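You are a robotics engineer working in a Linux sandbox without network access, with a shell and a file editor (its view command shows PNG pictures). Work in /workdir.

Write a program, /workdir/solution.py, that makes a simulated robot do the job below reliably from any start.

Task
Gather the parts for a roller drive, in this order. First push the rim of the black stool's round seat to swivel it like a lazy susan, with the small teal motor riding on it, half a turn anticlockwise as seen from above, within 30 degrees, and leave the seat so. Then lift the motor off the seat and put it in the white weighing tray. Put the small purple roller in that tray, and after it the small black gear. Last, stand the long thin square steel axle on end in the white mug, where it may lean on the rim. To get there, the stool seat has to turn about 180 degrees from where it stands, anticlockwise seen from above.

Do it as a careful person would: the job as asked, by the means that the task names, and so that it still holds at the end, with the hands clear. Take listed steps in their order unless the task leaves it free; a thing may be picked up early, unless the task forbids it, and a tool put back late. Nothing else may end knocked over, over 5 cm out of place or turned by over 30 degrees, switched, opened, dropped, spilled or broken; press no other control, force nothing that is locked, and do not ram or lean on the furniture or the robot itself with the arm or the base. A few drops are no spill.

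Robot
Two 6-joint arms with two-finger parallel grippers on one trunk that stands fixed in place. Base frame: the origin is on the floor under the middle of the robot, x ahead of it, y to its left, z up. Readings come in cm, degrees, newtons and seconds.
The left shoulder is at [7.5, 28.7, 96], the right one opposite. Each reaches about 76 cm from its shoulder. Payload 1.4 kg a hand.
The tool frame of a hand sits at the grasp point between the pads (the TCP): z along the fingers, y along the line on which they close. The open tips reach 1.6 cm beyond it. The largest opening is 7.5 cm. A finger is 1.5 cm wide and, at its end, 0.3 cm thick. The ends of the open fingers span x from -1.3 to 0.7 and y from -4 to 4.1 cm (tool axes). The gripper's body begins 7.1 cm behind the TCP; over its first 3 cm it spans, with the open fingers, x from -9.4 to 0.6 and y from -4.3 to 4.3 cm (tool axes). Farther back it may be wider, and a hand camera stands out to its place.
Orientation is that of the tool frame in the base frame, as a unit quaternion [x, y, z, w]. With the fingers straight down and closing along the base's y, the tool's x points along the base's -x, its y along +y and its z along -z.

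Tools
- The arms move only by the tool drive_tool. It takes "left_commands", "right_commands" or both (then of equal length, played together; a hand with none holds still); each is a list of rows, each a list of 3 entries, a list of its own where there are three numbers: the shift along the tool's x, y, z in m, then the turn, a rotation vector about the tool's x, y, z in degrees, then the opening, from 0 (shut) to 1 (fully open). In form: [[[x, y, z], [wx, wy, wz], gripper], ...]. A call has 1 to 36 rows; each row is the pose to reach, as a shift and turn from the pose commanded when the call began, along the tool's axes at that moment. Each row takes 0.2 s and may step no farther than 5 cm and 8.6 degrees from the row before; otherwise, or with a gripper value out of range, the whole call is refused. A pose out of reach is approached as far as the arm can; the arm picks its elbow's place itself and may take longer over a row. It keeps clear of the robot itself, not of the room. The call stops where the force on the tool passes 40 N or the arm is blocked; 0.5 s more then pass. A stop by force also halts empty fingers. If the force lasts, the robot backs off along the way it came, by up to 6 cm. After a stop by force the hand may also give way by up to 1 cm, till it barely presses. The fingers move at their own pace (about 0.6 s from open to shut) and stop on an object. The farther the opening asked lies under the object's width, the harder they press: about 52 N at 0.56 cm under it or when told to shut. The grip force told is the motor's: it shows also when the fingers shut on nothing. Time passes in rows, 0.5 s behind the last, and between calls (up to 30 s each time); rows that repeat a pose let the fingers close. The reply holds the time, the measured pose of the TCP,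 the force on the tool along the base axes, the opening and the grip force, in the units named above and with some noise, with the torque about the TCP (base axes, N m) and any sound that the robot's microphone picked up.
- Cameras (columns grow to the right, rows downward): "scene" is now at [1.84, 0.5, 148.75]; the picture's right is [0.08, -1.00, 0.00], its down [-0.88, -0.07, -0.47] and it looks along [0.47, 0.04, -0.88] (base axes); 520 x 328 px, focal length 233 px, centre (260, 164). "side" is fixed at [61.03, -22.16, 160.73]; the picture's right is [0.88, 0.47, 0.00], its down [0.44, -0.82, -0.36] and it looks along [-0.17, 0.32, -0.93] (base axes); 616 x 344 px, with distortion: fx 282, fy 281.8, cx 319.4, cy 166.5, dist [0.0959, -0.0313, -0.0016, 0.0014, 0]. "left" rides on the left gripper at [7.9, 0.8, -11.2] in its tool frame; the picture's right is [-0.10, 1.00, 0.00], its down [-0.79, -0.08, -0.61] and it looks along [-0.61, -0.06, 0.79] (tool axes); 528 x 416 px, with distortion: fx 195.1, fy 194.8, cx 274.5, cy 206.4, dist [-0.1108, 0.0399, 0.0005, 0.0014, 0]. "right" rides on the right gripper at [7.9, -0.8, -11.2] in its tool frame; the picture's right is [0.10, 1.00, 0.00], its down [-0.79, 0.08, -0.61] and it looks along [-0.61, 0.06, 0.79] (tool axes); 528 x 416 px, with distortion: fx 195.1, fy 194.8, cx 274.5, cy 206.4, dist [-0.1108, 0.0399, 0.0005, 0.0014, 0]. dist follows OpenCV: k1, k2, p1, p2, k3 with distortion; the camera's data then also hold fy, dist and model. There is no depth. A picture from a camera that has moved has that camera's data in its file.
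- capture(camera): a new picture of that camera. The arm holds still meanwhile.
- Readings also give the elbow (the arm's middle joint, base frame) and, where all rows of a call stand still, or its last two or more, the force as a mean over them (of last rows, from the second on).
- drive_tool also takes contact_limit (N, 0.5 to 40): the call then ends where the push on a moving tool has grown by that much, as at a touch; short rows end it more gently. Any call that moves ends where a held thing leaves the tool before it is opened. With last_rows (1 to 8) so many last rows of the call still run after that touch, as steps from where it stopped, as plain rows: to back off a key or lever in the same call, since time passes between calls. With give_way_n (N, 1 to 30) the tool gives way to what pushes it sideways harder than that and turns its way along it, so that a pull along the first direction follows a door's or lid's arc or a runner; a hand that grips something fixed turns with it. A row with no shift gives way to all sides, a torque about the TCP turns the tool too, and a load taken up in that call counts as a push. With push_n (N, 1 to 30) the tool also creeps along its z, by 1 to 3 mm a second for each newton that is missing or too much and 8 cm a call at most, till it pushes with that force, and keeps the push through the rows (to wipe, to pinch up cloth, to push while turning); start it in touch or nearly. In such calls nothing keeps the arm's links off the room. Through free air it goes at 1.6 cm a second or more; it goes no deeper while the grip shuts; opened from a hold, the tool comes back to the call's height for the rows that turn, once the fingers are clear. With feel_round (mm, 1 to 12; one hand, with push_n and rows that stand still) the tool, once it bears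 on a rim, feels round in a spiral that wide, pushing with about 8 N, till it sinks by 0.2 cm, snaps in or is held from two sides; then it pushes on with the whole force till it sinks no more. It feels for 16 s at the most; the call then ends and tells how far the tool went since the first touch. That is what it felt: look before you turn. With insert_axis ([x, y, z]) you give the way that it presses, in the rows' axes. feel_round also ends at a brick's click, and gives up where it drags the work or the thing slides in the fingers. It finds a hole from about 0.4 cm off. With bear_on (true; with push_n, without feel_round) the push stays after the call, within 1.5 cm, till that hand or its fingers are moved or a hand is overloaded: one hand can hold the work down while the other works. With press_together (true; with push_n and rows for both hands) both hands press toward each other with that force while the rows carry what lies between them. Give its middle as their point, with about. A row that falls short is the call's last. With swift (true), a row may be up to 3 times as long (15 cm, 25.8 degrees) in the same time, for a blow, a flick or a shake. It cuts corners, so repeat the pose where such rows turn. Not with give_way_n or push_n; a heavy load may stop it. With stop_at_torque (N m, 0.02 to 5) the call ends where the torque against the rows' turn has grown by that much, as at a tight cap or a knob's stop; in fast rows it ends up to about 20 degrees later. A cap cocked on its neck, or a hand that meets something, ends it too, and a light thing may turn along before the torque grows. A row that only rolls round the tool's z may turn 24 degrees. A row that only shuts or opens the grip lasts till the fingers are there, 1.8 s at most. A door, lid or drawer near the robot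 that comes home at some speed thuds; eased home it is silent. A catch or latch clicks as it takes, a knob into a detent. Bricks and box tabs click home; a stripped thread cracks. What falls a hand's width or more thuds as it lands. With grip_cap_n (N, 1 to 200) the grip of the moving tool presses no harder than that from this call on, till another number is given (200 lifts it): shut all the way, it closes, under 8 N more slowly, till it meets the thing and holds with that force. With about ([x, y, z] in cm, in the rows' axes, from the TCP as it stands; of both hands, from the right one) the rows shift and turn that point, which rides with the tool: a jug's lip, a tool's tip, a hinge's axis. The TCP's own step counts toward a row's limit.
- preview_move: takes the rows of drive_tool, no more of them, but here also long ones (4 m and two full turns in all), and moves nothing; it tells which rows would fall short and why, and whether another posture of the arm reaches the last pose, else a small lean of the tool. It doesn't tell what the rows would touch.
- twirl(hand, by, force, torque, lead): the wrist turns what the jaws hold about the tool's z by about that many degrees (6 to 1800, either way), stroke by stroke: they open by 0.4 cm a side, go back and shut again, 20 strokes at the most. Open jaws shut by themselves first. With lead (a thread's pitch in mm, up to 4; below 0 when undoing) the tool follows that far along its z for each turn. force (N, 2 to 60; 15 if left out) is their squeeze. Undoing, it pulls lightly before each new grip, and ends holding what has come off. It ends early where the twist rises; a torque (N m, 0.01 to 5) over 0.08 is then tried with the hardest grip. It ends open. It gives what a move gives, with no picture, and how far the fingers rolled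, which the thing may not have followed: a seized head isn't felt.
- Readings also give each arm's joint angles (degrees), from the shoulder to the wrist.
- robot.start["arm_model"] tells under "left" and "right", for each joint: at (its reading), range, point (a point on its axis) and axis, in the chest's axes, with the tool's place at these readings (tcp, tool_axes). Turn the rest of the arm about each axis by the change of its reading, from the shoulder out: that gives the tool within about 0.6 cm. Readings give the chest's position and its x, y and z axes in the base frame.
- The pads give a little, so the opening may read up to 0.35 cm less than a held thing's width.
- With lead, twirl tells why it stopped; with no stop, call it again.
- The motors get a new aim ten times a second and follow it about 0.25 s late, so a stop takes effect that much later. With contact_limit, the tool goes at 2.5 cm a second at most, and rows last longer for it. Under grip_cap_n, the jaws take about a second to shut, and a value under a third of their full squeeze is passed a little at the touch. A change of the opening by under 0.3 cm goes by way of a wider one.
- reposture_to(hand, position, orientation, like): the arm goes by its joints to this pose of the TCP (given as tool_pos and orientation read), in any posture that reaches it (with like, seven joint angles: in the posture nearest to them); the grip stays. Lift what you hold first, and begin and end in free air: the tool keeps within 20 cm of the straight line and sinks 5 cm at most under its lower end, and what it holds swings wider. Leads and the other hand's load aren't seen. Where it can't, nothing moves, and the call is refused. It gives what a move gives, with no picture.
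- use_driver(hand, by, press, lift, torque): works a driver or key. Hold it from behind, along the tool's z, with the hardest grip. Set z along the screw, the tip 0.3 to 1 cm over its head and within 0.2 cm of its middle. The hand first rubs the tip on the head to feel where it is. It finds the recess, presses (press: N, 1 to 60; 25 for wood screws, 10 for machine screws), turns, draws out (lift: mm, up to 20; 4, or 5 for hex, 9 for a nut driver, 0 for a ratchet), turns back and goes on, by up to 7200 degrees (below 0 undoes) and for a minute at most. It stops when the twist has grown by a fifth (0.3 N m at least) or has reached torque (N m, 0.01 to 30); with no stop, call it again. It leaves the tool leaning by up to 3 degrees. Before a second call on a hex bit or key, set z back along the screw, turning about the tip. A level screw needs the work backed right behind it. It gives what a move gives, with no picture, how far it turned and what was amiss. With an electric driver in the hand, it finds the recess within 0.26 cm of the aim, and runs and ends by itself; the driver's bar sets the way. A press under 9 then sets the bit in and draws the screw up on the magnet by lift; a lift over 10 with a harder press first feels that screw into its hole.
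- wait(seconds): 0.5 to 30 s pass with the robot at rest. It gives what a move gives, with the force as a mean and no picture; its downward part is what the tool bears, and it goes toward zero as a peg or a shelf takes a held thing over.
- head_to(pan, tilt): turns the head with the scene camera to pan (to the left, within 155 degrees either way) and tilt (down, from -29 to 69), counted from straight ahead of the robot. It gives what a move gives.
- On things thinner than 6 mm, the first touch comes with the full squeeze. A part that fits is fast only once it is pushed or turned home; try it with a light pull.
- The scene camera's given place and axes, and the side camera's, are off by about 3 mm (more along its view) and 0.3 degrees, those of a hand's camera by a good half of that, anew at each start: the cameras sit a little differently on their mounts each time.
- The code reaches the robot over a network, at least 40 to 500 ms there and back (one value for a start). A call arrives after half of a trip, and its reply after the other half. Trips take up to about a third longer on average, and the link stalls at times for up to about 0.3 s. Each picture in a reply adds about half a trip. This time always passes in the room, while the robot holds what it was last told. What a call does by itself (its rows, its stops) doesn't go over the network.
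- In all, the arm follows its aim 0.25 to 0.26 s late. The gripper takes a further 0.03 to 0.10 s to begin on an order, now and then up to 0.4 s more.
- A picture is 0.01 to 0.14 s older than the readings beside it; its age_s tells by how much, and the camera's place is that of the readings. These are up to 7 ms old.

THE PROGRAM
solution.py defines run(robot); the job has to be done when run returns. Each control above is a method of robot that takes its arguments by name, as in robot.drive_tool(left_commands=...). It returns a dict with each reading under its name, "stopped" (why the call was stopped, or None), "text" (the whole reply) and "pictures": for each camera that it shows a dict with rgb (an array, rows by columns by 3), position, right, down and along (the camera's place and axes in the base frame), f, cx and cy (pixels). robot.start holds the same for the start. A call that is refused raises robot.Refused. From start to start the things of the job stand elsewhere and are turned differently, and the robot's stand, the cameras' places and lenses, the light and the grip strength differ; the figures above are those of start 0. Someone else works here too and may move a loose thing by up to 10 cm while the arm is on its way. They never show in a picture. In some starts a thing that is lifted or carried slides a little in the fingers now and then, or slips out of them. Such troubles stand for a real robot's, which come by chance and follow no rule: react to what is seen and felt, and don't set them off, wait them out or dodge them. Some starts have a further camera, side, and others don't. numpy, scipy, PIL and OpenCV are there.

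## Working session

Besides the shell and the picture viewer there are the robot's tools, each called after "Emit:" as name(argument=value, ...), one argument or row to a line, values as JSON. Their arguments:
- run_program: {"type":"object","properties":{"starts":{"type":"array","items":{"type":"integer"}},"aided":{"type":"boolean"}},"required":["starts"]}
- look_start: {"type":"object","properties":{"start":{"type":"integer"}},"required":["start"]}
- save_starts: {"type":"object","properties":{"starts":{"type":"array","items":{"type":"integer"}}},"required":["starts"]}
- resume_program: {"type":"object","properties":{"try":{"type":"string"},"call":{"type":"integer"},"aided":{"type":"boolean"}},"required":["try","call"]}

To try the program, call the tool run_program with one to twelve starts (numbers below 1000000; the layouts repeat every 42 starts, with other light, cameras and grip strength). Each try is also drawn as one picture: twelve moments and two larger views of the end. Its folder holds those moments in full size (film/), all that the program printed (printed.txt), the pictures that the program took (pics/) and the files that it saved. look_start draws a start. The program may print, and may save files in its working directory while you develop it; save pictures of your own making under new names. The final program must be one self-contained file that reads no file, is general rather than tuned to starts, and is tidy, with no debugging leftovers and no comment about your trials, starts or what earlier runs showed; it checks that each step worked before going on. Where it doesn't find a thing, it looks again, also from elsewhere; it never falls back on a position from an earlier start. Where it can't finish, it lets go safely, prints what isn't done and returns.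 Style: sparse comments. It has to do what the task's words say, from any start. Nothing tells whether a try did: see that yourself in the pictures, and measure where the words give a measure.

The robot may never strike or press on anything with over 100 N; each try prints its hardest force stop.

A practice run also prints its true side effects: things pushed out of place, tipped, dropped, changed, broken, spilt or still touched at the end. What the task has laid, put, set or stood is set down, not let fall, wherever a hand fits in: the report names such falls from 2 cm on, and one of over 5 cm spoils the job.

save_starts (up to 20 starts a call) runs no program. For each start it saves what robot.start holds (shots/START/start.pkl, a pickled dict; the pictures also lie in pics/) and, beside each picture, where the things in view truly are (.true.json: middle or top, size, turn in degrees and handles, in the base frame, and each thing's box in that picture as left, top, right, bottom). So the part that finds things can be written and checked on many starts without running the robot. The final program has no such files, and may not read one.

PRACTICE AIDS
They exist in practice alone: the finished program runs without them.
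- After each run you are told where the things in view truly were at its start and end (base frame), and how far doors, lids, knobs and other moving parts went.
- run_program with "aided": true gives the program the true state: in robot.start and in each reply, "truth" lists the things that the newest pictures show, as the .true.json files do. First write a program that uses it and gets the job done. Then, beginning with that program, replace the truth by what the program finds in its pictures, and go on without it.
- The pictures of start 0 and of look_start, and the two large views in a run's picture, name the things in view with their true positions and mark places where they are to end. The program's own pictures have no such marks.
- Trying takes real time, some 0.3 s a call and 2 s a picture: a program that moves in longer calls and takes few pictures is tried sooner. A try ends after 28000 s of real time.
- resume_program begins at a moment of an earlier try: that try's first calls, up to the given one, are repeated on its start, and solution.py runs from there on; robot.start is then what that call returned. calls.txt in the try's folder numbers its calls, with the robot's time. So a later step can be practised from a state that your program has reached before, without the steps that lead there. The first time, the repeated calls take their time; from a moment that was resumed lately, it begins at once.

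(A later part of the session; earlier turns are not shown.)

```bash
cd /workdir && cat build.sh && wc -l src/*.py && cat src/g_job.py
```

```text
#!/bin/bash
cd /workdir
S="src/a_geom.py src/b_world.py src/c_view.py src/c_look.py src/c_spot.py src/d_arm.py src/e_room.py src/f_eyes.py src/g_job.py"
if [ "$1" = final ]; then cat $S src/z_run.py | grep -v '# DEBUG$' > solution.py; else cat $S src/x_spy.py > solution.py; fi
python3 -c "import ast,sys; ast.parse(open('solution.py').read())" && wc solution.py; python3 -m pyflakes solution.py 2>/dev/null | head -20
   133 src/a_geom.py
   171 src/b_world.py
    47 src/c_look.py
   199 src/c_spot.py
   252 src/c_view.py
   180 src/d_arm.py
   159 src/e_room.py
   181 src/f_eyes.py
   519 src/g_job.py
    67 src/x_aided.py
    30 src/x_dev.py
    12 src/x_exp.py
    66 src/x_spy.py
     4 src/z_run.py
  2020 total
RIM_FOLLOWS = 0.88
OPENING = {"motor": 7.0, "roller": 5.0, "gear": 6.4, "axle": 2.8}
HOVER = 14.0


class Job(Eyes):
    def __init__(self, robot):
        super().__init__(robot)
        self.turned, self.unchecked_turn, self.press = 0.0, 0.0, 1.9
        self.wall_gap, self.reach_past = 0.6, 0.8

    # The seat

    def rim_pose(self, angle, radius, twist):
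        p = at_height(self.seat, SEAT_Z - 1.5) + heading(angle) * radius
        return p, rot(2, angle + 180) @ rot(1, -32) @ hand_axes(twist)

    def plan_stroke(self, sweep):
        """Hand, twist of the hand and the rim angles from and to which a fingertip can push."""
        angles = np.arange(40.0, 320, 2.5)[::int(np.sign(sweep))]
        options = []
        for hand in SIDE:
            for twist in (0, -15, 15, -30, 30):
                room = np.full(len(angles), 9.0)
                for radius in (SEAT_RADIUS + 0.5, SEAT_RADIUS + 5):
                    q, slack = solve_joints(hand, *self.rim_pose(angles, radius, twist))
                    gap = gaps(TRUNK + [self.bench()] + self.loose("motor"), *arm_spheres(hand, q, 0)).min(1)
                    room = np.minimum(room, np.minimum(gap, slack * 0.6))
                q, _ = solve_joints(hand, *self.rim_pose(angles, SEAT_RADIUS + 1.5, twist))
                clear = gaps([self.things["motor"].distance], *arm_spheres(hand, q, 0)).min(1) > 2
                for i in np.flatnonzero(clear):
                    for j in range(i + 2, min(i + int(round(abs(sweep) / 2.5)) + 1, len(angles))):
                        least = room[i:j + 1].min()
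                        if least > 2.2:
                            options.append((j - i + 2 * min(least, 4.5) - abs(twist) / 10, hand, twist, angles[i], angles[j]))
        if not options:
            raise Setback("the seat's rim is out of reach")
        return max(options)[1:]

    def stroke(self, sweep):
        """Presses the shut fingertips on the rim and carries it round."""
        hand, twist, first, last = self.plan_stroke(sweep)
        arm = self.arms[hand]
        self.park(other(hand))
        arm.grip = 0
        self.go(hand, *self.rim_pose(first, SEAT_RADIUS + 5, twist))
        arm.settle(*self.rim_pose(first, SEAT_RADIUS + 4, twist), within=0.5)
        for radius in SEAT_RADIUS + np.array([0.6, -0.3, -1.2]):
            arm.line(*self.rim_pose(first, radius, twist), step=0.6)
            touch = norm((arm.pos - self.seat)[:2])
            if touch > radius + 1.2:
                break
        arm.line(*self.rim_pose(first, touch - self.press, twist), step=0.6)
        began = bearing(arm.pos - self.seat)
        p, axes = self.rim_pose(np.linspace(first, last, 60), touch - self.press, twist)
        f0 = self.readings[hand + '_contact_force']  # DEBUG
        try:
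            arm.run_through(p + arm.droop, axes, 0.9)
        except Setback:
            self.press = max(self.press - 0.5, 1.0)
        ended = bearing(arm.pos - self.seat)
        self.unchecked_turn = RIM_FOLLOWS * wrap(ended - began)
        self.turned += self.unchecked_turn
        self.things["motor"] = self.things["motor"].swung(self.seat, self.unchecked_turn)
        print(f"  {hand} tw {twist} {first}..{last} touch {touch:.1f} end {norm((arm.pos - self.seat)[:2]):.1f} z {arm.pos[2]:.1f} droop {arm.droop} F {f0} {self.readings[hand + '_contact_force']}")  # DEBUG
        arm.line(*self.rim_pose(ended, SEAT_RADIUS + 5, twist), step=1.0)

    def check_turn(self):
        """Corrects the seat's turn by the motor's, unless the motor has been shifted on the seat."""
        expected, seen = self.things["motor"], self.find("motor")
        extra = wrap(seen.yaw - expected.yaw, 180)
        print(f"stroke {self.unchecked_turn:.0f} extra {extra:.0f} off {norm(expected.swung(self.seat, extra).pos - seen.pos):.1f} total {self.turned + extra:.0f}")  # DEBUG
        if norm(expected.swung(self.seat, extra).pos - seen.pos) < 2.5:
            self.turned += extra
            if extra / self.unchecked_turn < -0.45:
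                self.press = min(self.press + 0.5, 3.2)
        self.unchecked_turn = 0.0

    def turn_seat(self):
        """One stroke. True once the seat has made its half turn."""
        if self.unchecked_turn:
            self.check_turn()
        missing = 180 - self.turned
        if abs(missing) < 9:
            return True
        self.stroke(missing / np.ceil(abs(missing) / 62) + 6 * np.sign(missing))

    # Picking up

    def grasp_plan(self, hand, thing, rod_cost=None, like=None):
        """The best grasp, or the best one like an earlier one: its cost, the way of it, TCP and tool axes."""
        name = thing.name
        opening = OPENING[name]

        def pose(yaw, tilt, lean, along):
            yaw = thing.yaw + 180 * (yaw > 0) if name in OBLONGS else yaw + bearing(thing.pos - BASE[hand])
            axes = hand_axes(yaw, tilt, lean)
            if name == "axle":
                along = along + np.sign(along) * (AXLE_LENGTH / 2 - 6.5)
            p = thing.pos + np.multiply.outer(along, heading(thing.yaw)) - axes @ PAD
            tips = np.minimum(axes[..., 2, :] @ [0.6, 0, 1.6], axes[..., 2, :] @ [-1.2, 0, 1.6])
            touch = thing.pos[2] - HEIGHT[name] / 2 - tips + np.abs(axes[..., 2, 1]) * opening / 2
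            return at_height(p, np.maximum(p[..., 2], touch + 0.9) if name == "motor" else touch), axes

        def cost(yaw, tilt, lean, along):
            p, axes = pose(yaw, tilt, lean, along)
            total = self.pose_cost(hand, p, axes, opening, but=(name,), wanted=3.0, near=1.0)
            total += self.pose_cost(hand, p - 4.5 * axes[..., 2] + UP, axes, opening, but=(name,), wanted=3.0, near=1.5)
            q, slack = self.arms[hand].solve(p + 0.8 * unit(p - BASE[hand]) + UP, axes)
            total += joint_cost(slack) / 10 + stretch_cost(q)
            total += (lean / (12 if name == "motor" else 5)) ** 2 + (hinge(-tilt) / 12) ** 2
            if name == "axle":
                free = -np.sign(along)[:, None] * heading(thing.yaw)
                angle = np.degrees(np.arctan2((free * axes[..., 2]).sum(1), (free * axes[..., 0]).sum(1)))
                return total + (tilt / 25) ** 2 + 0.3 * np.abs(np.abs(along) - 1.5) + np.minimum(rod_cost(angle), 12)
            return total + ((tilt - 30) / 20) ** 2 + (along / 0.6) ** 2

        reach = {"motor": 1.2, "axle": 2.5}.get(name, 0.0)
        way, least = search(cost, [-180, -30, -35, -reach], [180, 55, 35, reach], count=400, like=like, leeway=[6, 8, 5, 0.5])
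        return (least, way, *pose(*way))

    def pick(self, hand, name, rod_cost=None):
        arm, thing = self.arms[hand], self.things[name]
        self.park(other(hand))
        arm.trust_readings()
        arm.grip = OPENING[name]
        cost, way, p, axes = self.grasp_plan(hand, thing, rod_cost)
        print(f"pick {name} {hand} cost {cost:.1f} way {way} q {arm.solve(p, axes)[0].round()}")  # DEBUG
        if cost > UNFIT:
            raise Setback(f"the {hand} hand cannot get at the {name}")
        self.go(hand, p - 4.5 * axes[:, 2] + UP, axes)
        self.look_close(hand, name)
        _, way, p, axes = self.grasp_plan(hand, thing, rod_cost, way)
        arm.settle(p - 2.5 * axes[:, 2] + 0.6 * UP, axes)
        self.look_close(hand, name, 0.4)
        arm.settle(p - 2.5 * axes[:, 2] + 0.6 * UP, axes)
        if name == "motor":
            arm.settle(p, axes, within=0.3, step=0.8)
        else:
            arm.settle(p + 1.0 * UP, axes, step=0.8)
            arm.lower(p)
        arm.set_grip(0)
        self.note(hand, "gripped " + name)  # DEBUG
        if not arm.holds(name):
            arm.set_grip(OPENING[name])
            raise Setback(f"the fingers missed the {name}")
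        middle = (thing.pos - (arm.pos if name == "motor" else at_height(arm.pos, p[2]))) @ arm.axes * [1, 0, 1]
        ahead = unit(arm.axes.T @ heading(thing.yaw if name in OBLONGS else bearing(axes[:, 1]) + 90) * [1, 0, 1])
        if name == "axle":
            ahead *= np.sign(ahead @ middle)
        arm.take(name, middle, rod_axes(np.degrees(np.arctan2(ahead[2], ahead[0]))))
        del self.things[name]
        arm.line(p + 2 * UP - 0.7 * axes[:, 2], axes, step=0.7)
        arm.line(p - 4.5 * axes[:, 2] + UP * (7 if name == "axle" else 1), axes)
        self.note(hand, "lifted " + name)  # DEBUG

    # Setting down

    def fall_guess(self, hand, local):
        """How far a small part would have to fall at these spots of the tray."""
        tray = self.things["tray"]
        way = tray.local(BASE[hand])[:2] - local[..., :2]
        pitch = np.radians(np.clip(30 + 3 * (73 - norm(way)), 10, 70))
        run = ((TRAY[:2] / 2 - local[..., :2] * np.sign(way)) / np.maximum(np.abs(unit(way)), 1e-6)).min(-1)
        fall = np.maximum(3.4 + 0.9 / np.cos(pitch) - run * np.tan(pitch), 2 - 0.26 * (np.degrees(pitch) - 30))
        return hinge(fall) + 2 * hinge(norm(way) - 73.5)

    def tray_plan(self, hand, like=None):
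        """The best way to leave the held part in the tray, or the best one like an earlier one; its TCP and tool axes."""
        arm, tray = self.arms[hand], self.things["tray"]
        name, load = arm.held, arm.load
        later = PARTS[PARTS.index(name) + 1:]
        inside = [self.things[part] for part in PARTS if self.in_tray(part)]

        def pose(u, v, fall, pitch, swing, roll):
            spot = tray.place(np.stack([u, v, fall + TRAY_FLOOR - TRAY[2] / 2], -1))
            axes = wrist_axes(hand, spot, pitch, swing, roll)
            under = (axes[..., 2, :] @ (load[:, :3] - arm.held_at).T - load[:, 3]).min(-1)
            return spot - np.multiply.outer(under, UP) - axes @ arm.held_at, axes

        def cost(u, v, fall, pitch, swing, roll, *spots):
            p, axes = pose(u, v, fall, pitch, swing, roll)
            total = self.pose_cost(hand, p, axes, arm.width + 0.5, load, wanted=self.wall_gap + 0.5, near=self.wall_gap)
            total += joint_cost(arm.solve(at_height(p, np.maximum(p[:, 2], tray.pos[2] + 5)), axes)[1]) / 20
            body = p[:, None] + load[:, :3] @ axes.transpose(0, 2, 1)
            spare = (TRAY[:2] / 2 - TRAY_WALL - np.abs(tray.local(body)[..., :2])).min(-1)
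            total += 3 * gap_cost((spare - load[:, 3]).min(1), self.wall_gap + 0.2)
            for thing in inside:
                overlap = 0.6 - (thing.distance(at_height(body, thing.pos[2])) - load[:, 3]).min(1)
                total += 7 * np.clip(overlap, 0, 1.3 * HEIGHT[thing.name])
            drop = body[..., 2].mean(1) - (tray.pos[2] - TRAY[2] / 2 + TRAY_FLOOR + HEIGHT[name] / 2)
            tipped = np.degrees(np.arccos(np.clip(np.abs(axes[:, 2] @ arm.held_axes[:, 2]), 0, 1)))
            total += fall + 0.5 * drop + 1.5 * hinge(drop - 1.3) ** 2 + (tipped / 25) ** 2 + (hinge(tipped - 30) / 8) ** 2
            taken = [(tray.local(body), load[:, 3])]
            for part, su, sv in zip(later, spots[::2], spots[1::2]):
                spot = np.stack([su, sv, 0 * su], -1)
                spare = (TRAY[:2] / 2 - TRAY_WALL - np.abs(spot[:, :2])).min(1)
                for centres, radii in taken:
                    spare = np.minimum(spare, (norm((centres - spot[:, None])[..., :2]) - radii).min(1))
                for thing in inside:
                    spare = np.minimum(spare, thing.distance(at_height(tray.place(spot), thing.pos[2])))
                guess = self.fall_guess(hand, spot)
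                total += 5 * hinge(GRIP_WIDTH[part] / 2 + 1.0 - spare) ** 2 + guess + hinge(guess - 1.3) ** 2
                taken.append((spot[:, None], GRIP_WIDTH[part] / 2))
            return total

        high = np.array([5, 3.5, 4.2, 90, 40, 45] + [5, 3.5] * len(later))
        low = -high
        low[2:4] = 0, 10
        best, least = search(cost, low, high, 1200, 12, like, [1.5, 1.5, 5, 6, 6, 8] + [2, 2] * len(later))
        print(f"tray plan {name} cost {least:.1f} {best} q {arm.solve(*pose(*best[:6]))[0].round()}")  # DEBUG
        if least > 100:
            raise Setback("the tray is out of reach")
        return (best, *pose(*best[:6]))

    def put_in_tray(self, hand):
        arm = self.arms[hand]
        name = arm.held  # DEBUG
        arm.trust_readings()
        way, p, axes = self.tray_plan(hand)
        self.face(hand, self.things["tray"].pos, 24, axes @ GAZE - 0.5 * UP, like=arm.nearest_joints(p, axes))
        self.look_close(hand, "tray")
        way, p, axes = self.tray_plan(hand, way)
        self.go(hand, p + (TRAY[2] + 3 - way[2]) * UP, axes)
        if self.register(hand, "tray", 0.6):
            way, p, axes = self.tray_plan(hand, way)
        fall = way[2]
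        above = p + (TRAY[2] + 1 - fall) * UP
        arm.settle(above, axes)
        arm.settle(p + 1.0 * UP, axes, step=0.7, within=0.3)
        if fall < 0.5:
            arm.lower(p, beyond=1.0)
        else:
            arm.settle(p, axes, step=0.5, within=0.3)
        print("set at", arm.pos - p)  # DEBUG
        if arm.pos[2] - p[2] > max(TRAY[2] - TRAY_FLOOR - 1.2 - fall, 0.8):
            arm.line(above + 2 * UP, axes, step=0.7)
            self.wall_gap += 0.3
            raise Setback(f"the {arm.held} caught on the tray's rim")
        self.let_go(hand)
        arm.line(at_height(arm.pos, above[2] + 1), axes, step=0.7)
        arm.line(above + 2.5 * UP - 2.5 * axes[:, 2], axes)
        self.note(hand, "released " + name)  # DEBUG

    def let_go(self, hand):
        arm = self.arms[hand]
        name = arm.held
        self.note(hand, "down " + name)  # DEBUG
        self.things[name] = Thing(name, arm.pos + arm.axes @ arm.held_at, bearing(arm.axes @ arm.held_axes[:, 0]))
        arm.release(arm.width + 0.8)

    def put_on_bench(self, hand, taker=None):
        """Leaves the held thing on a free spot of the bench, where the taker can get at it."""
        arm = self.arms[hand]
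        name, load = arm.held, arm.load
        arm.trust_readings()
        level = rot(0, 180 * (arm.held_axes[2, 2] > 0)) @ arm.held_axes.T

        def pose(depth, side, yaw):
            spot, axes = self.on_bench(np.stack([depth, side, 0 * side + HEIGHT[name] / 2], -1)), rot(2, yaw) @ level
            return spot, spot - axes @ arm.held_at, axes

        def cost(depth, side, yaw):
            spot, p, axes = pose(depth, side, yaw)
            total = self.pose_cost(hand, p, axes, OPENING[name], load, wanted=3.0, near=2.0)
            total += joint_cost(solve_joints(hand, p + 3 * UP, axes)[1]) / 10
            if taker:
                toward = bearing(spot - BASE[taker])
                toward += wrap(yaw - toward, 180) * (name == "motor")
                total += np.min([self.pose_cost(taker, spot + heading(toward), hand_axes(toward, tilt), OPENING[name], wanted=3.0, near=2.0)
                                 + tilt / 20 for tilt in (20, 30, 40)], 0)
            return total + hinge(6 - depth) ** 2 / 2

        best, least = search(cost, [3.5, -45, -180], [20, 45, 180])
        print("relay", best, least)  # DEBUG
        if least > UNFIT:
            raise Setback(f"no free spot to pass the {name} on")
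        _, p, axes = pose(*best)
        self.go(hand, p + 3 * UP - axes[:, 2], axes)
        arm.settle(p + 1.2 * UP, axes, within=0.4)
        arm.lower(p)
        self.let_go(hand)
        arm.grip = OPENING[name]
        arm.line(p - 5 * axes[:, 2] + UP, axes, step=1.0)

    def arrived(self, name):
        """Whether a part lies in the tray; if not, finds it."""
        left_there = self.in_tray(name)
        if left_there and self.look_into_tray(name):
            return True
        try:
            self.find(name)
        except Unseen:
            if left_there:
                print(f"The {name} was let go in the tray, but shows neither there nor anywhere else.")
            elif not self.look_into_tray(name):
                raise
            return True
        return False

    def gather(self, name):
        """One move that brings a part nearer to the tray. True once it lies there."""
        hand = self.holder()
        if hand is None and self.arrived(name):
            return True
        reach = {h: norm((self.things["tray"].pos - BASE[h])[:2]) for h in SIDE}
        put = {h: hinge(reach[h] - 64) ** 2 / 6 + 100 * (reach[h] > max(76, min(reach.values()))) for h in SIDE}
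        onward = {h: min(put[h], put[other(h)] + 10) for h in SIDE}
        if hand is None:
            self.pick(min(SIDE, key=lambda h: self.grasp_plan(h, self.things[name])[0] + onward[h]), name)
        elif onward[hand] < put[hand]:
            self.put_on_bench(hand, other(hand))
        else:
            self.put_in_tray(hand)

    # The axle

    def standing_pose(self, held_at, held_axes, yaw, lean_x, lean_y):
        """TCP and tool axes that put the axle's free end on the mug's floor."""
        axes = rot(0, lean_x) @ rot(1, lean_y) @ rot(2, yaw) @ rot(1, 90) @ np.swapaxes(held_axes, -1, -2)
        down = (axes @ held_axes)[..., 0]
        foot = self.things["mug"].pos + (MUG_FLOOR - HEIGHT["mug"] / 2) * UP + 4 * down * [1, 1, 0]
        return foot - AXLE_LENGTH / 2 * down - (axes @ held_at[..., None])[..., 0], axes, down

    def standing_cost(self, hand, held_at, held_axes, yaw, lean_x, lean_y):
        p, axes, down = self.standing_pose(held_at, held_axes, yaw, lean_x, lean_y)
        total = self.pose_cost(hand, p, axes, 2.5, but=("axle",), wanted=2.5, near=1.5)
        q, slack = solve_joints(hand, p - HOVER * down, axes)
        total += joint_cost(slack) + stretch_cost(q)
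        total += joint_cost(solve_joints(hand, p - HOVER * down + 2 * unit(p - BASE[hand]), axes)[1]) / 20
        ok = total < 100
        total[ok] += sum(3 * self.hides(hand, q[ok], self.things["mug"].pos + 12 * UP, radius) for radius in (1, 2.5, 4))
        return total + (lean_x ** 2 + lean_y ** 2) / 50

    def rod_costs(self, hand):
        """The cost of standing the axle in the mug, as a function of its angle in that hand."""
        angles = np.arange(-20.0, 201, 10)
        angle, yaw, lean_x, lean_y = combos(angles, np.arange(0, 360, 10), [-8, 0, 8], [-8, 0, 8])
        held_axes = rod_axes(angle)
        held_at = held_axes[..., 0] * (AXLE_LENGTH / 2 - STUB)
        costs = self.standing_cost(hand, held_at, held_axes, yaw, lean_x, lean_y).reshape(len(angles), -1).min(1)
        return lambda a: np.interp(wrap(a - 90) + 90, angles, costs, left=200, right=200)

    def standing_plan(self, hand):
        arm = self.arms[hand]
        best, least = search(lambda *x: self.standing_cost(hand, arm.held_at, arm.held_axes, *x), [-180, -15, -15], [180, 15, 15])
        return (least, *self.standing_pose(arm.held_at, arm.held_axes, *best))

    def handover_plan(self, hand, rod_cost):
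        """Poses of the giving and the taking hand, and the axle's angle in the latter."""
        giver, taker = self.arms[hand], other(hand)
        meet = giver.held_at + giver.held_axes[:, 0] * (AXLE_LENGTH / 2 - STUB)
        solids = self.furniture() + self.loose()
        floor = rod_cost(np.arange(-20.0, 200, 5)).min()

        def poses(x, y, z, yaw, slope, spin, quarter, angle):
            point = np.stack([x, y, z], -1)
            rod = rot(2, yaw) @ rot(1, slope) @ rot(0, spin)
            gives = rod @ giver.held_axes.T
            takes = rod @ rot(0, 90 * np.round(quarter)) @ rot(2, 180) @ np.swapaxes(rod_axes(angle), -1, -2)
            return point - gives @ meet, gives, point, takes

        def cost(*x):
            p, gives, point, takes = poses(*x)
            q_give, slack = solve_joints(hand, p, gives)
            total = joint_cost(slack - 3) + joint_cost(solve_joints(hand, p - 5 * gives[..., 2], gives)[1])
            q_take, slack = solve_joints(taker, point, takes)
            total += joint_cost(slack - 6) + joint_cost(solve_joints(taker, point - 6 * takes[..., 2], takes)[1])
            total += joint_cost(solve_joints(taker, point + 2 * unit(point - BASE[taker]), takes)[1])
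            total += stretch_cost(q_give, 55) + stretch_cost(q_take, 55)
            ok = total < 100
            a, ra = arm_spheres(hand, q_give[ok], 2.0)
            b, rb = arm_spheres(taker, q_take[ok], FULL_OPEN)
            square = (a ** 2).sum(-1)[:, :, None] + (b ** 2).sum(-1)[:, None] - 2 * a @ b.transpose(0, 2, 1)
            between = (np.sqrt(hinge(square)) - ra[:, None] - rb).min((1, 2))
            around = np.minimum(gaps(solids, *giver.spheres(q_give[ok])).min(1), gaps(solids, b, rb).min(1))
            total[ok] += np.minimum(2 * gap_cost(between, 6.0) + 2 * gap_cost(around, 7.0), 90)
            middle = p + gives @ giver.held_at
            total += 0.15 * hinge(self.edge + 6 - middle @ heading(self.bench_yaw)) + 0.08 * (middle[:, 2] - BENCH_Z)
            return total + (np.minimum(rod_cost(x[-1]) - floor, 60) if floor < UNFIT else 0) + ((x[-1] - 15) / 20) ** 2

        best, least = search(cost, [25, -30, 78, -180, -70, -180, -0.49, -10], [62, 30, 115, 180, 70, 180, 3.49, 40],
                             count=2500, rounds=14)
        print("handover", best.round(), least)  # DEBUG
        if least > UNFIT:
            raise Setback("no room to pass the axle from hand to hand")
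        return (*poses(*best), best[-1])

    def hand_over(self, hand):
        giver, taker = self.arms[hand], self.arms[other(hand)]
        giver.trust_readings()
        p, gives, point, takes, angle = self.handover_plan(hand, self.rod_costs(taker.hand))
        self.park(taker.hand)
        self.go(hand, p, gives)
        taker.grip = FULL_OPEN
        point += giver.pos - p
        self.go(taker.hand, point - 6 * takes[:, 2], takes)
        for back in (4, -self.reach_past):
            self.note(taker.hand, "offer axle")  # DEBUG
            taker.settle(self.look_at_offer(taker.hand) - back * takes[:, 2], takes, within=0.5, step=0.8)
        self.note(taker.hand, "around axle")  # DEBUG
        taker.set_grip(0)
        self.note(taker.hand, "both hold")  # DEBUG
        if not taker.holds("axle"):
            taker.set_grip(FULL_OPEN)
            taker.line(taker.pos - 7 * takes[:, 2], takes)
            self.reach_past = min(self.reach_past + 1.2, 3.2)
            raise Setback("the fingers missed the axle")
        taker.take("axle", rod_axes(angle)[:, 0] * (AXLE_LENGTH / 2 - STUB) - [0, 0, 0.8], rod_axes(angle))
        giver.release(3.0)
        giver.line(p - 5 * gives[:, 2], gives, step=1.0)
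        self.note(taker.hand, "taken")  # DEBUG
        self.park(hand)

    def watch_mug(self, hand, hover, axes, post):
        """Holds the axle beside the mug while the other hand takes its post. Gives its view and the head's of the empty mug."""
        arm, mug = self.arms[hand], self.things["mug"]
        aside = np.arange(-60.0, 61, 15)
        spots = hover + UP + 10.5 * heading(bearing(BASE[hand] - mug.pos) + aside)
        costs = self.pose_cost(hand, spots, np.tile(axes, (len(spots), 1, 1)), arm.width, arm.load, wanted=4.0, near=4.0)
        self.go(hand, spots[np.argmin(costs + np.abs(aside) / 30)], axes)
        needed = [balls(*arm.spheres(arm.nearest_joints(hover + offset, axes)))
                  for offset in (2 * UP, -HOVER * UP, -12 * (UP + axes[:, 2]))]
        across = heading(bearing(mug.pos - HEAD) + post * SIDE[hand])
        self.face(other(hand), mug.pos + 10 * UP, 30, across - 0.5 * UP, keep_off=needed)
        return self.look_close(other(hand), "mug"), self.snap("scene")

    def aim_at_mug(self, hand, hover, axes):
        """Brings the axle's free end over the mug by crossing lines of sight. Gives the TCP for that and the views of the empty mug."""
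        error, sightings = np.zeros(3), []
        for post in (70, 0, 110):
            before = self.watch_mug(hand, hover, axes, post)
            for _ in range(2):
                self.arms[hand].settle(hover - error, axes, within=0.4)
                sightings += self.look_at_foot(hand, before)
                known = sum((np.outer(way, way) for way, _ in sightings), np.diag([0.05, 0.05, 1]))
                error = np.linalg.solve(known, sum((way * off for way, off in sightings), np.zeros(3)))
            print("  error", error, np.linalg.eigvalsh(known))  # DEBUG
            if np.linalg.eigvalsh(known)[0] > 0.3:
                return hover - error, before
        raise Setback("the axle does not show over the mug")

    def put_in_mug(self, hand):
        """True if the axle shows standing in the mug afterwards."""
        arm, mug = self.arms[hand], self.things["mug"]
        arm.trust_readings()
        _, p, axes, down = self.standing_plan(hand)
        print("standing", _, solve_joints(hand, p, axes)[0].round(), down)  # DEBUG
        hover, before = self.aim_at_mug(hand, p - HOVER * down, axes)
        arm.settle(hover, axes, within=0.4)
        if arm.lower(hover + 1.5 * down, HOVER + 3.5, down) > 5 - HOVER:
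            arm.line(hover, axes, step=1.0)
            raise Setback("the axle did not go into the mug")
        self.note(hand, "standing")  # DEBUG
        self.standing_axle = cylinder(mug.pos, 9, BENCH_Z + HEIGHT["mug"], BENCH_Z + MUG_FLOOR + AXLE_LENGTH)
        self.false_axles.append(mug.pos + np.vstack([ring(4, z=4), ring(8, z=16)]))
        for width in (1.5, 3.0, 5.0, FULL_OPEN):
            arm.release(width)
        arm.line(arm.pos + np.maximum(-12 * axes[:, 2], [-12, -12, 2]), axes, step=0.6)
        self.note(hand, "left standing")  # DEBUG
        with contextlib.suppress(Setback):
            self.park(hand)
        return self.sees_standing(other(hand), before)

    def stand_axle(self):
        """One move that brings the axle nearer to the mug. True once it stands there."""
        hand = self.holder()
        if hand:
            self.arms[hand].tries += 1
            if self.arms[hand].tries > 3:
                return self.put_on_bench(hand)
            return self.put_in_mug(hand) if self.standing_plan(hand)[0] < 13 else self.hand_over(hand)
        try:
            axle = self.find("axle")
        except Unseen:
            if not self.standing_axle:
                self.false_axles.clear()
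                raise
            print("The axle was let go in the mug, but shows neither there nor anywhere else.")
            return True
        self.standing_axle = None
        rod_cost = {h: self.rod_costs(h) for h in SIDE}
        hand = min(SIDE, key=lambda h: self.grasp_plan(h, axle, rod_cost[h])[0])
        self.pick(hand, "axle", rod_cost[hand])

    # The whole job

    def persist(self, move):
        """Repeats a move till it reports its goal reached."""
        setbacks, stuck = 0, False
        for _ in range(30):
            try:
                if stuck:
                    stuck = False
                    self.back_off()
                if move():
                    return True
            except (Setback, self.robot.Refused) as why:
                print("Setback:", why)
                setbacks, stuck = setbacks + 1, True
                if setbacks > 7:
                    break
        return False

    def clear_hands(self):
        while self.holder():
            self.put_on_bench(self.holder())
        for hand in SIDE:
            self.park(hand)
        return True

    def work(self):
        steps = [("find the things", self.survey), ("turn the seat", self.turn_seat),
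                 *((f"put the {name} in the tray", functools.partial(self.gather, name)) for name in PARTS),
                 ("stand the axle in the mug", self.stand_axle)]
        while steps and self.persist(steps[0][1]):
            steps.pop(0)
        undone = [what for what, _ in steps] + ([] if self.persist(self.clear_hands) else ["clear the hands"])
        print("Not done: " + "; ".join(undone) if undone else "Done.")
```

```bash
cd /workdir && cat src/d_arm.py src/e_room.py
```

```text
class Setback(Exception):
    """A step did not work."""


class Unseen(Setback):
    """A thing was looked for from everywhere in vain."""


class Arm:
    """One arm: its commanded pose, the error of its readings (shift and skew) and what it holds."""

    def __init__(self, robot, hand, readings):
        self.robot, self.hand, self.readings = robot, hand, readings
        self.shift, self.skew, self.droop = np.zeros(3), np.eye(3), np.zeros(3)
        self.aim = self.read_pose()
        self.grip = self.width
        self.take(None, None, None)

    def take(self, name, middle, axes):
        self.held, self.held_at, self.held_axes, self.tries = name, middle, axes, 0

    def read_pose(self):
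        return (np.array(self.readings[self.hand + "_tool_pos"], float),
                Rotation.from_quat(self.readings[self.hand + "_orientation"]).as_matrix())

    @property
    def pos(self):
        return self.read_pose()[0] + self.shift

    @property
    def axes(self):
        return self.skew @ self.read_pose()[1]

    @property
    def width(self):
        return float(self.readings[self.hand + "_gripper_width"])

    @property
    def joints(self):
        yaw, shoulder, _, elbow, pitch, swing, roll = self.readings[self.hand + "_joint angles"]
        s = SIDE[self.hand]
        return np.clip([-s * yaw, shoulder, elbow, pitch, s * (swing - 90), -s * roll], JOINT_LOW - [0, 0, 7, 0, 0, 0], JOINT_HIGH)

    @property
    def borne(self):
        return self.readings[self.hand + "_contact_force"][2] > 12

    @property
    def lag(self):
        return self.read_pose()[0][2] - self.aim[0][2]

    @property
    def load(self):
        if self.held is None:
            return None
        body = BODY[self.held]
        centres = self.held_at + body[:, :3] @ self.held_axes.T
        sway = 0.12 * norm(centres) * (self.held == "axle")
        return np.c_[centres, body[:, 3] + sway]

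    def trust_readings(self):
        self.shift, self.skew = np.zeros(3), np.eye(3)

    def solve(self, p, axes):
        q, slack = solve_joints(self.hand, p - self.shift, self.skew.T @ axes)
        if self.shift.any():
            slack = np.minimum(slack, solve_joints(self.hand, p, axes)[1])
        return q, slack

    def nearest_joints(self, p, axes):
        return np.clip(self.solve(p, axes)[0], JOINT_LOW, JOINT_HIGH)

    def spheres(self, q=None):
        centres, radii = arm_spheres(self.hand, self.joints if q is None else q, max(self.width, self.grip), self.load)
        return centres + self.shift, radii

    def mask(self, view, spare):
        """Marks what the arm and a part in its hand hide in a view."""
        load = self.load if self.held in PARTS else None
        centres, radii = arm_spheres(self.hand, self.joints, self.width, load, (self.pos, self.axes))
        view.hide(centres, radii + spare)
        for part in [slice(FINGERS // 2), slice(FINGERS // 2, FINGERS)] + ([] if load is None else [slice(-len(load), None)]):
            view.hide(centres[part], radii[part] + spare, as_one=True)

    def holds(self, name):
        return -0.9 < self.width - GRIP_WIDTH[name] < 0.6 and self.width > 0.15

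    def drive(self, points, axes):
        """Runs through the poses, one a row."""
        for first in range(0, len(points), 24):
            p, r = points[first:first + 24], axes[first:first + 24]
            p0, r0 = self.aim
            opening = float(np.clip(self.grip / FULL_OPEN, 0, 1))
            rows = [[shift.tolist(), spin.tolist(), opening] for shift, spin in zip((p - p0) @ r0 / 100, rotvec(r0.T @ r))]
            reply = self.robot.drive_tool(**{self.hand + "_commands": rows})
            self.readings.update(reply)
            self.aim = p[-1], r[-1]
            behind = norm(self.read_pose()[0] - p[-1])
            cut_short = "out of reach" in reply["text"] or behind > 6
            if reply["stopped"]:
                self.aim = self.read_pose()
            elif cut_short:
                print("  CUT", round(behind, 1), [line for line in reply["text"].splitlines() if "out of reach" in line])  # DEBUG
                self.regain_aim()
            if self.held and not self.holds(self.held):
                lost, self.held = self.held, None
                raise Setback(f"the {lost} slipped out of the {self.hand} hand")
            if reply["stopped"] or (cut_short and behind > 3):
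                raise Setback(reply["stopped"] or f"the {self.hand} arm fell short")

    def regain_aim(self):
        """Rows count from the commanded pose, which is unknown after a move was cut short; this sets it anew."""
        self.aim = self.read_pose()
        p, axes = tool_pose(self.hand, self.nearest_joints(self.pos + 0.7 * UP, self.axes))
        like = list(self.readings[self.hand + "_joint angles"])
        like[3] = max(like[3], SURE_ELBOW)
        with contextlib.suppress(self.robot.Refused):
            reply = self.robot.reposture_to(hand=self.hand, position=p.tolist(), like=like,
                                            orientation=Rotation.from_matrix(axes).as_quat().tolist())
            self.readings.update(reply)
            self.aim = self.read_pose() if reply["stopped"] else (p, axes)

    def follow(self, path, pace=1.0):
        """Follows joint waypoints, easing in and out."""
        q = np.vstack([np.linspace(a, b, 40) for a, b in zip(path, path[1:])])
        p, r = tool_pose(self.hand, q)
        fade = np.linspace(1, 0, len(q))[:, None]
        effort = np.r_[0, np.cumsum(np.maximum(norm(np.diff(p, axis=0)) / 3.2, np.abs(np.diff(q, axis=0)).max(1) / 6))]
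        fade = 1 - effort[:, None] / effort[-1] if effort[-1] > 0.01 else fade
        self.droop = np.zeros(3)
        self.run_through(p + fade * (self.aim[0] - p[0]), r @ turn(fade * rotvec(r[0].T @ self.aim[1])), 3.2 * pace, effort)

    def run_through(self, p, r, step, effort=0.0):
        rows = np.maximum(norm(np.diff(p, axis=0)) / step, norm(rotvec(r[:-1].transpose(0, 2, 1) @ r[1:])) / 6)
        done = np.r_[0, np.cumsum(np.maximum(rows, np.diff(effort + np.zeros(len(p)))) + 1e-9)]
        count = int(done[-1]) + 3
        speed = np.minimum(np.minimum(np.arange(count), np.arange(count)[::-1]) + 1, 3)
        at = np.interp(np.cumsum(speed) / speed.sum() * done[-1], done, np.arange(len(p)))
        i = np.minimum(at.astype(int), len(p) - 2)
        part = (at - i)[:, None]
        self.drive(p[i] + part * (p[i + 1] - p[i]), r[i] @ turn(part * rotvec(r[i].transpose(0, 2, 1) @ r[i + 1])))

    def line(self, p, axes=None, step=1.5):
        """Goes straight to a pose, allowing for the droop found last."""
        p0, r0 = self.aim
        t = np.linspace(0, 1, 30)[:, None]
        if p[2] > self.pos[2] + 1.2:
            self.droop = 0.5 * UP
        p1, r1 = tool_pose(self.hand, self.nearest_joints(p + self.droop, self.skew @ r0 if axes is None else axes))
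        self.run_through(p0 + t * (p1 - p0), r0 @ turn(t * rotvec(r0.T @ r1)), step)

    def settle(self, p, axes=None, within=0.2, step=1.5):
        """Goes straight to a pose and corrects till the readings agree with it."""
        self.line(p, axes, step)
        for _ in range(4):
            miss = p - self.pos
            if norm(miss) < within or (miss[2] < 0 and (self.borne or self.lag > 1.9)):
                break
            self.droop = np.clip(self.droop + miss, -1.8, 1.8)
            self.line(p, axes, step)

    def lower(self, p, beyond=3.4, down=-UP):
        """Sinks to p and past it till something bears the hand. Gives the height above p reached."""
        for depth in np.arange(0.2, beyond + 0.1, 0.8):
            before = self.pos[2]
            self.line(p + depth * down, step=0.5)
            print(f"    lower {depth:.1f} at {self.pos - p} moved {before - self.pos[2]:.2f} droop {self.droop} F {self.readings[self.hand + '_contact_force']}")  # DEBUG
            if self.borne or (before - self.pos[2] < 0.3 and self.lag > 1.4):
                break
        return self.pos[2] - p[2]

    def set_grip(self, width):
        self.grip = width
        self.drive(np.array([self.aim[0]] * 3), np.array([self.aim[1]] * 3))

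    def release(self, width):
        self.held = None
        self.set_grip(width)


PAD = np.array([-0.2, 0.0, 1.0])
STUB = 4.5
HEAD = np.array([2.6, 0.0, 149.5])
CAMERA, GAZE = np.array([7.9, 0.0, -11.2]), unit([-0.2, 0.0, 1.0])
UNFIT = 30.0


def other(hand):
    return "right" if hand == "left" else "left"


def joint_cost(slack):
    return 0.02 * hinge(8 - hinge(slack)) ** 2 + np.where(slack < 1, 100 + 5 * hinge(-slack), 0)


def stretch_cost(q, wanted=SURE_ELBOW):
    return (hinge(wanted - q[..., 2]) / 8) ** 2


def gap_cost(gap, wanted):
    return 4 * hinge(1 - gap / wanted) ** 2 + 40 * hinge(-gap)


def rod_axes(angle):
    """Axes, in the tool frame, of an axle whose free end points that far from the tool's x towards its z."""
    return rot(1, -np.asarray(angle, float))


class Room:
    """What is known of the room, and the arms' ways through it."""

    def __init__(self, robot):
        self.robot = robot
        self.readings = dict(robot.start)
        self.arms = {hand: Arm(robot, hand, self.readings) for hand in SIDE}
        self.things = {}
        self.seat = self.edge = self.bench_yaw = self.clutter = self.standing_axle = None

    def bench(self):
        middle = heading(self.bench_yaw) * (self.edge + 50) + UP * (BENCH_Z - BENCH_THICK / 2)
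        return box(middle, [100, 400, BENCH_THICK], self.bench_yaw)

    def furniture(self):
        if self.seat is None:
            return TRUNK
        return TRUNK + [self.bench(), cylinder(self.seat, SEAT_RADIUS, SEAT_Z - 6, SEAT_Z)]

    def loose(self, *but):
        solids = [thing.distance for name, thing in self.things.items() if name not in but]
        return solids + [solid for solid in (self.clutter, self.standing_axle) if solid]

    def room(self, hand, *but):
        return self.furniture() + self.loose(*but) + [balls(*self.arms[other(hand)].spheres())]

    def pose_cost(self, hand, p, axes, width, load=None, but=(), wanted=2.0, near=0.8):
        """Cost of poses in which fingers and load may touch the furniture and come near loose things."""
        q, slack = self.arms[hand].solve(p, axes)
        cost = joint_cost(slack)
        ok = slack >= 1
        centres, radii = arm_spheres(hand, q[ok], width, load, (p[ok], axes[ok]))
        arm = slice(FINGERS, len(radii) - (0 if load is None else len(load)))
        tall = gaps([self.things[name].distance for name in TALL if name in self.things], centres, radii).min(1)
        low = gaps(self.loose(*but, *TALL), centres, radii)
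        body = np.minimum(low[:, arm], gaps(self.furniture(), centres[:, arm], radii[arm]))
        cost[ok] += np.minimum(gap_cost(body.min(1), wanted) + gap_cost(low.min(1), near) + 2 * gap_cost(tall, 3.0), 90)
        return cost

    def travel(self, hand, q):
        arm, solids = self.arms[hand], self.room(hand)

        def clearance(joints):
            return gaps(solids, *arm.spheres(joints)).min(-1)

        path = plan_path(arm.joints, q, clearance, 4.0) or plan_path(arm.joints, q, clearance, 1.5)
        if path is None:
            raise Setback(f"no free way for the {hand} arm")
        arm.follow(path, 0.8 if arm.held else 1.0)

    def go(self, hand, p, axes):
        self.travel(hand, self.arms[hand].nearest_joints(p, axes))

    def park(self, hand):
        arm = self.arms[hand]
        q = np.array([45.0 * SIDE[hand], -10, 95, 80, 0, 0])
        if np.abs(arm.joints - q).max() > 8:
            self.travel(hand, q)
        arm.trust_readings()

    def back_off(self):
        for hand, arm in self.arms.items():
            solids = self.room(hand)
            if gaps(solids, *arm.spheres()).min() < 1.5:
                ways = arm.pos + np.array([-4 * arm.axes[:, 2], 4 * UP, 3 * (UP - arm.axes[:, 2])])
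                room = gaps(solids, *arm.spheres(arm.nearest_joints(ways, arm.axes))).min(1)
                arm.line(ways[np.argmax(room)], step=1.0)

    def holder(self):
        return next((hand for hand, arm in self.arms.items() if arm.held), None)

    def in_tray(self, name):
        if name not in self.things or "tray" not in self.things:
            return False
        return bool((np.abs(self.things["tray"].local(self.things[name].pos)) < TRAY / 2 + [0, 0, 4]).all())

    def step_aside(self, hand, target):
        """Takes the arm out of the head's view of the target; what it holds stays over the bench."""
        arm = self.arms[hand]
        if not arm.held:
            return self.park(hand)
        solids, now, tilt = self.room(hand), arm.joints, arm.axes[2]

        def cost(*q):
            q = np.stack(q, -1)
            p, axes = tool_pose(hand, q)
            total = gap_cost(gaps(solids, *arm.spheres(q)).min(1), 5.0) + norm(q - now) / 60 + 2 * norm(axes[:, 2] - tilt)
            total += sum(4 * self.hides(hand, q, target, radius) for radius in (6, 10, 14, 18))
            return total + 0.5 * hinge(self.edge + 5 - p @ heading(self.bench_yaw)) + 0.1 * np.abs(p[:, 2] - BENCH_Z)

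        self.travel(hand, search(cost, np.maximum(now - 70, JOINT_LOW + 8), np.minimum(now + 70, JOINT_HIGH - 8))[0])

    def face(self, hand, target, distance, wanted, like=None, keep_off=()):
        """Brings the hand's camera to look at the target, as nearly as it can along the wanted direction and in a posture like a given one."""
        arm, solids = self.arms[hand], [*keep_off, *self.room(hand)]
        screens = [self.bench(), solids[-1]] + [thing.distance for thing in self.things.values() if norm((thing.pos - target)[:2]) > 6]
        if not arm.held:
            arm.grip = max(arm.grip, 5.0)

        def pose(yaw, tilt, spin, far):
            axes = hand_axes(yaw, tilt) @ rot(2, spin)
            return target - axes @ CAMERA - (far * (axes @ GAZE).T).T, axes

        def cost(yaw, tilt, spin, far):
            p, axes = pose(yaw, tilt, spin, far)
            q, slack = arm.solve(p, axes)
            total = joint_cost(slack) + 12 * (1 - axes @ GAZE @ unit(wanted)) + ((far - distance) / 8) ** 2
            total += stretch_cost(q) + (0 if like is None else norm(q - like) / 25)
            ok = slack >= 1
            if keep_off:
                total[ok] += 3 * self.hides(hand, q[ok], target, 4)
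            sight = target - np.linspace(7, distance, 8)[:, None] * (axes[ok] @ GAZE)[:, None]
            total[ok] += np.minimum(3 * gap_cost(gaps(solids, *arm.spheres(q[ok])).min(1), 7.0)
                                    + gap_cost(gaps(screens, sight, 0).min(1), 5.0), 90)
            return total

        best, least = search(cost, [-180, -40, -180, distance - 3], [180, 95, 180, distance + 20])
        print("  face", hand, best, round(least, 1))  # DEBUG
        if least > UNFIT:
            raise Setback(f"the {hand} hand cannot get a view")
        self.go(hand, *pose(*best))
        arm.trust_readings()

    def hides(self, hand, q, target, radius):
        """Whether the arm at these joints is between the head and a ball round the target."""
        centres, radii = arm_spheres(hand, q, self.arms[hand].width)
        way = target - HEAD
        along = np.clip((centres - HEAD) @ way / (way @ way), 0, 1)
        return (norm(centres - HEAD - along[..., None] * way) < radii + along * radius).any(-1)
```

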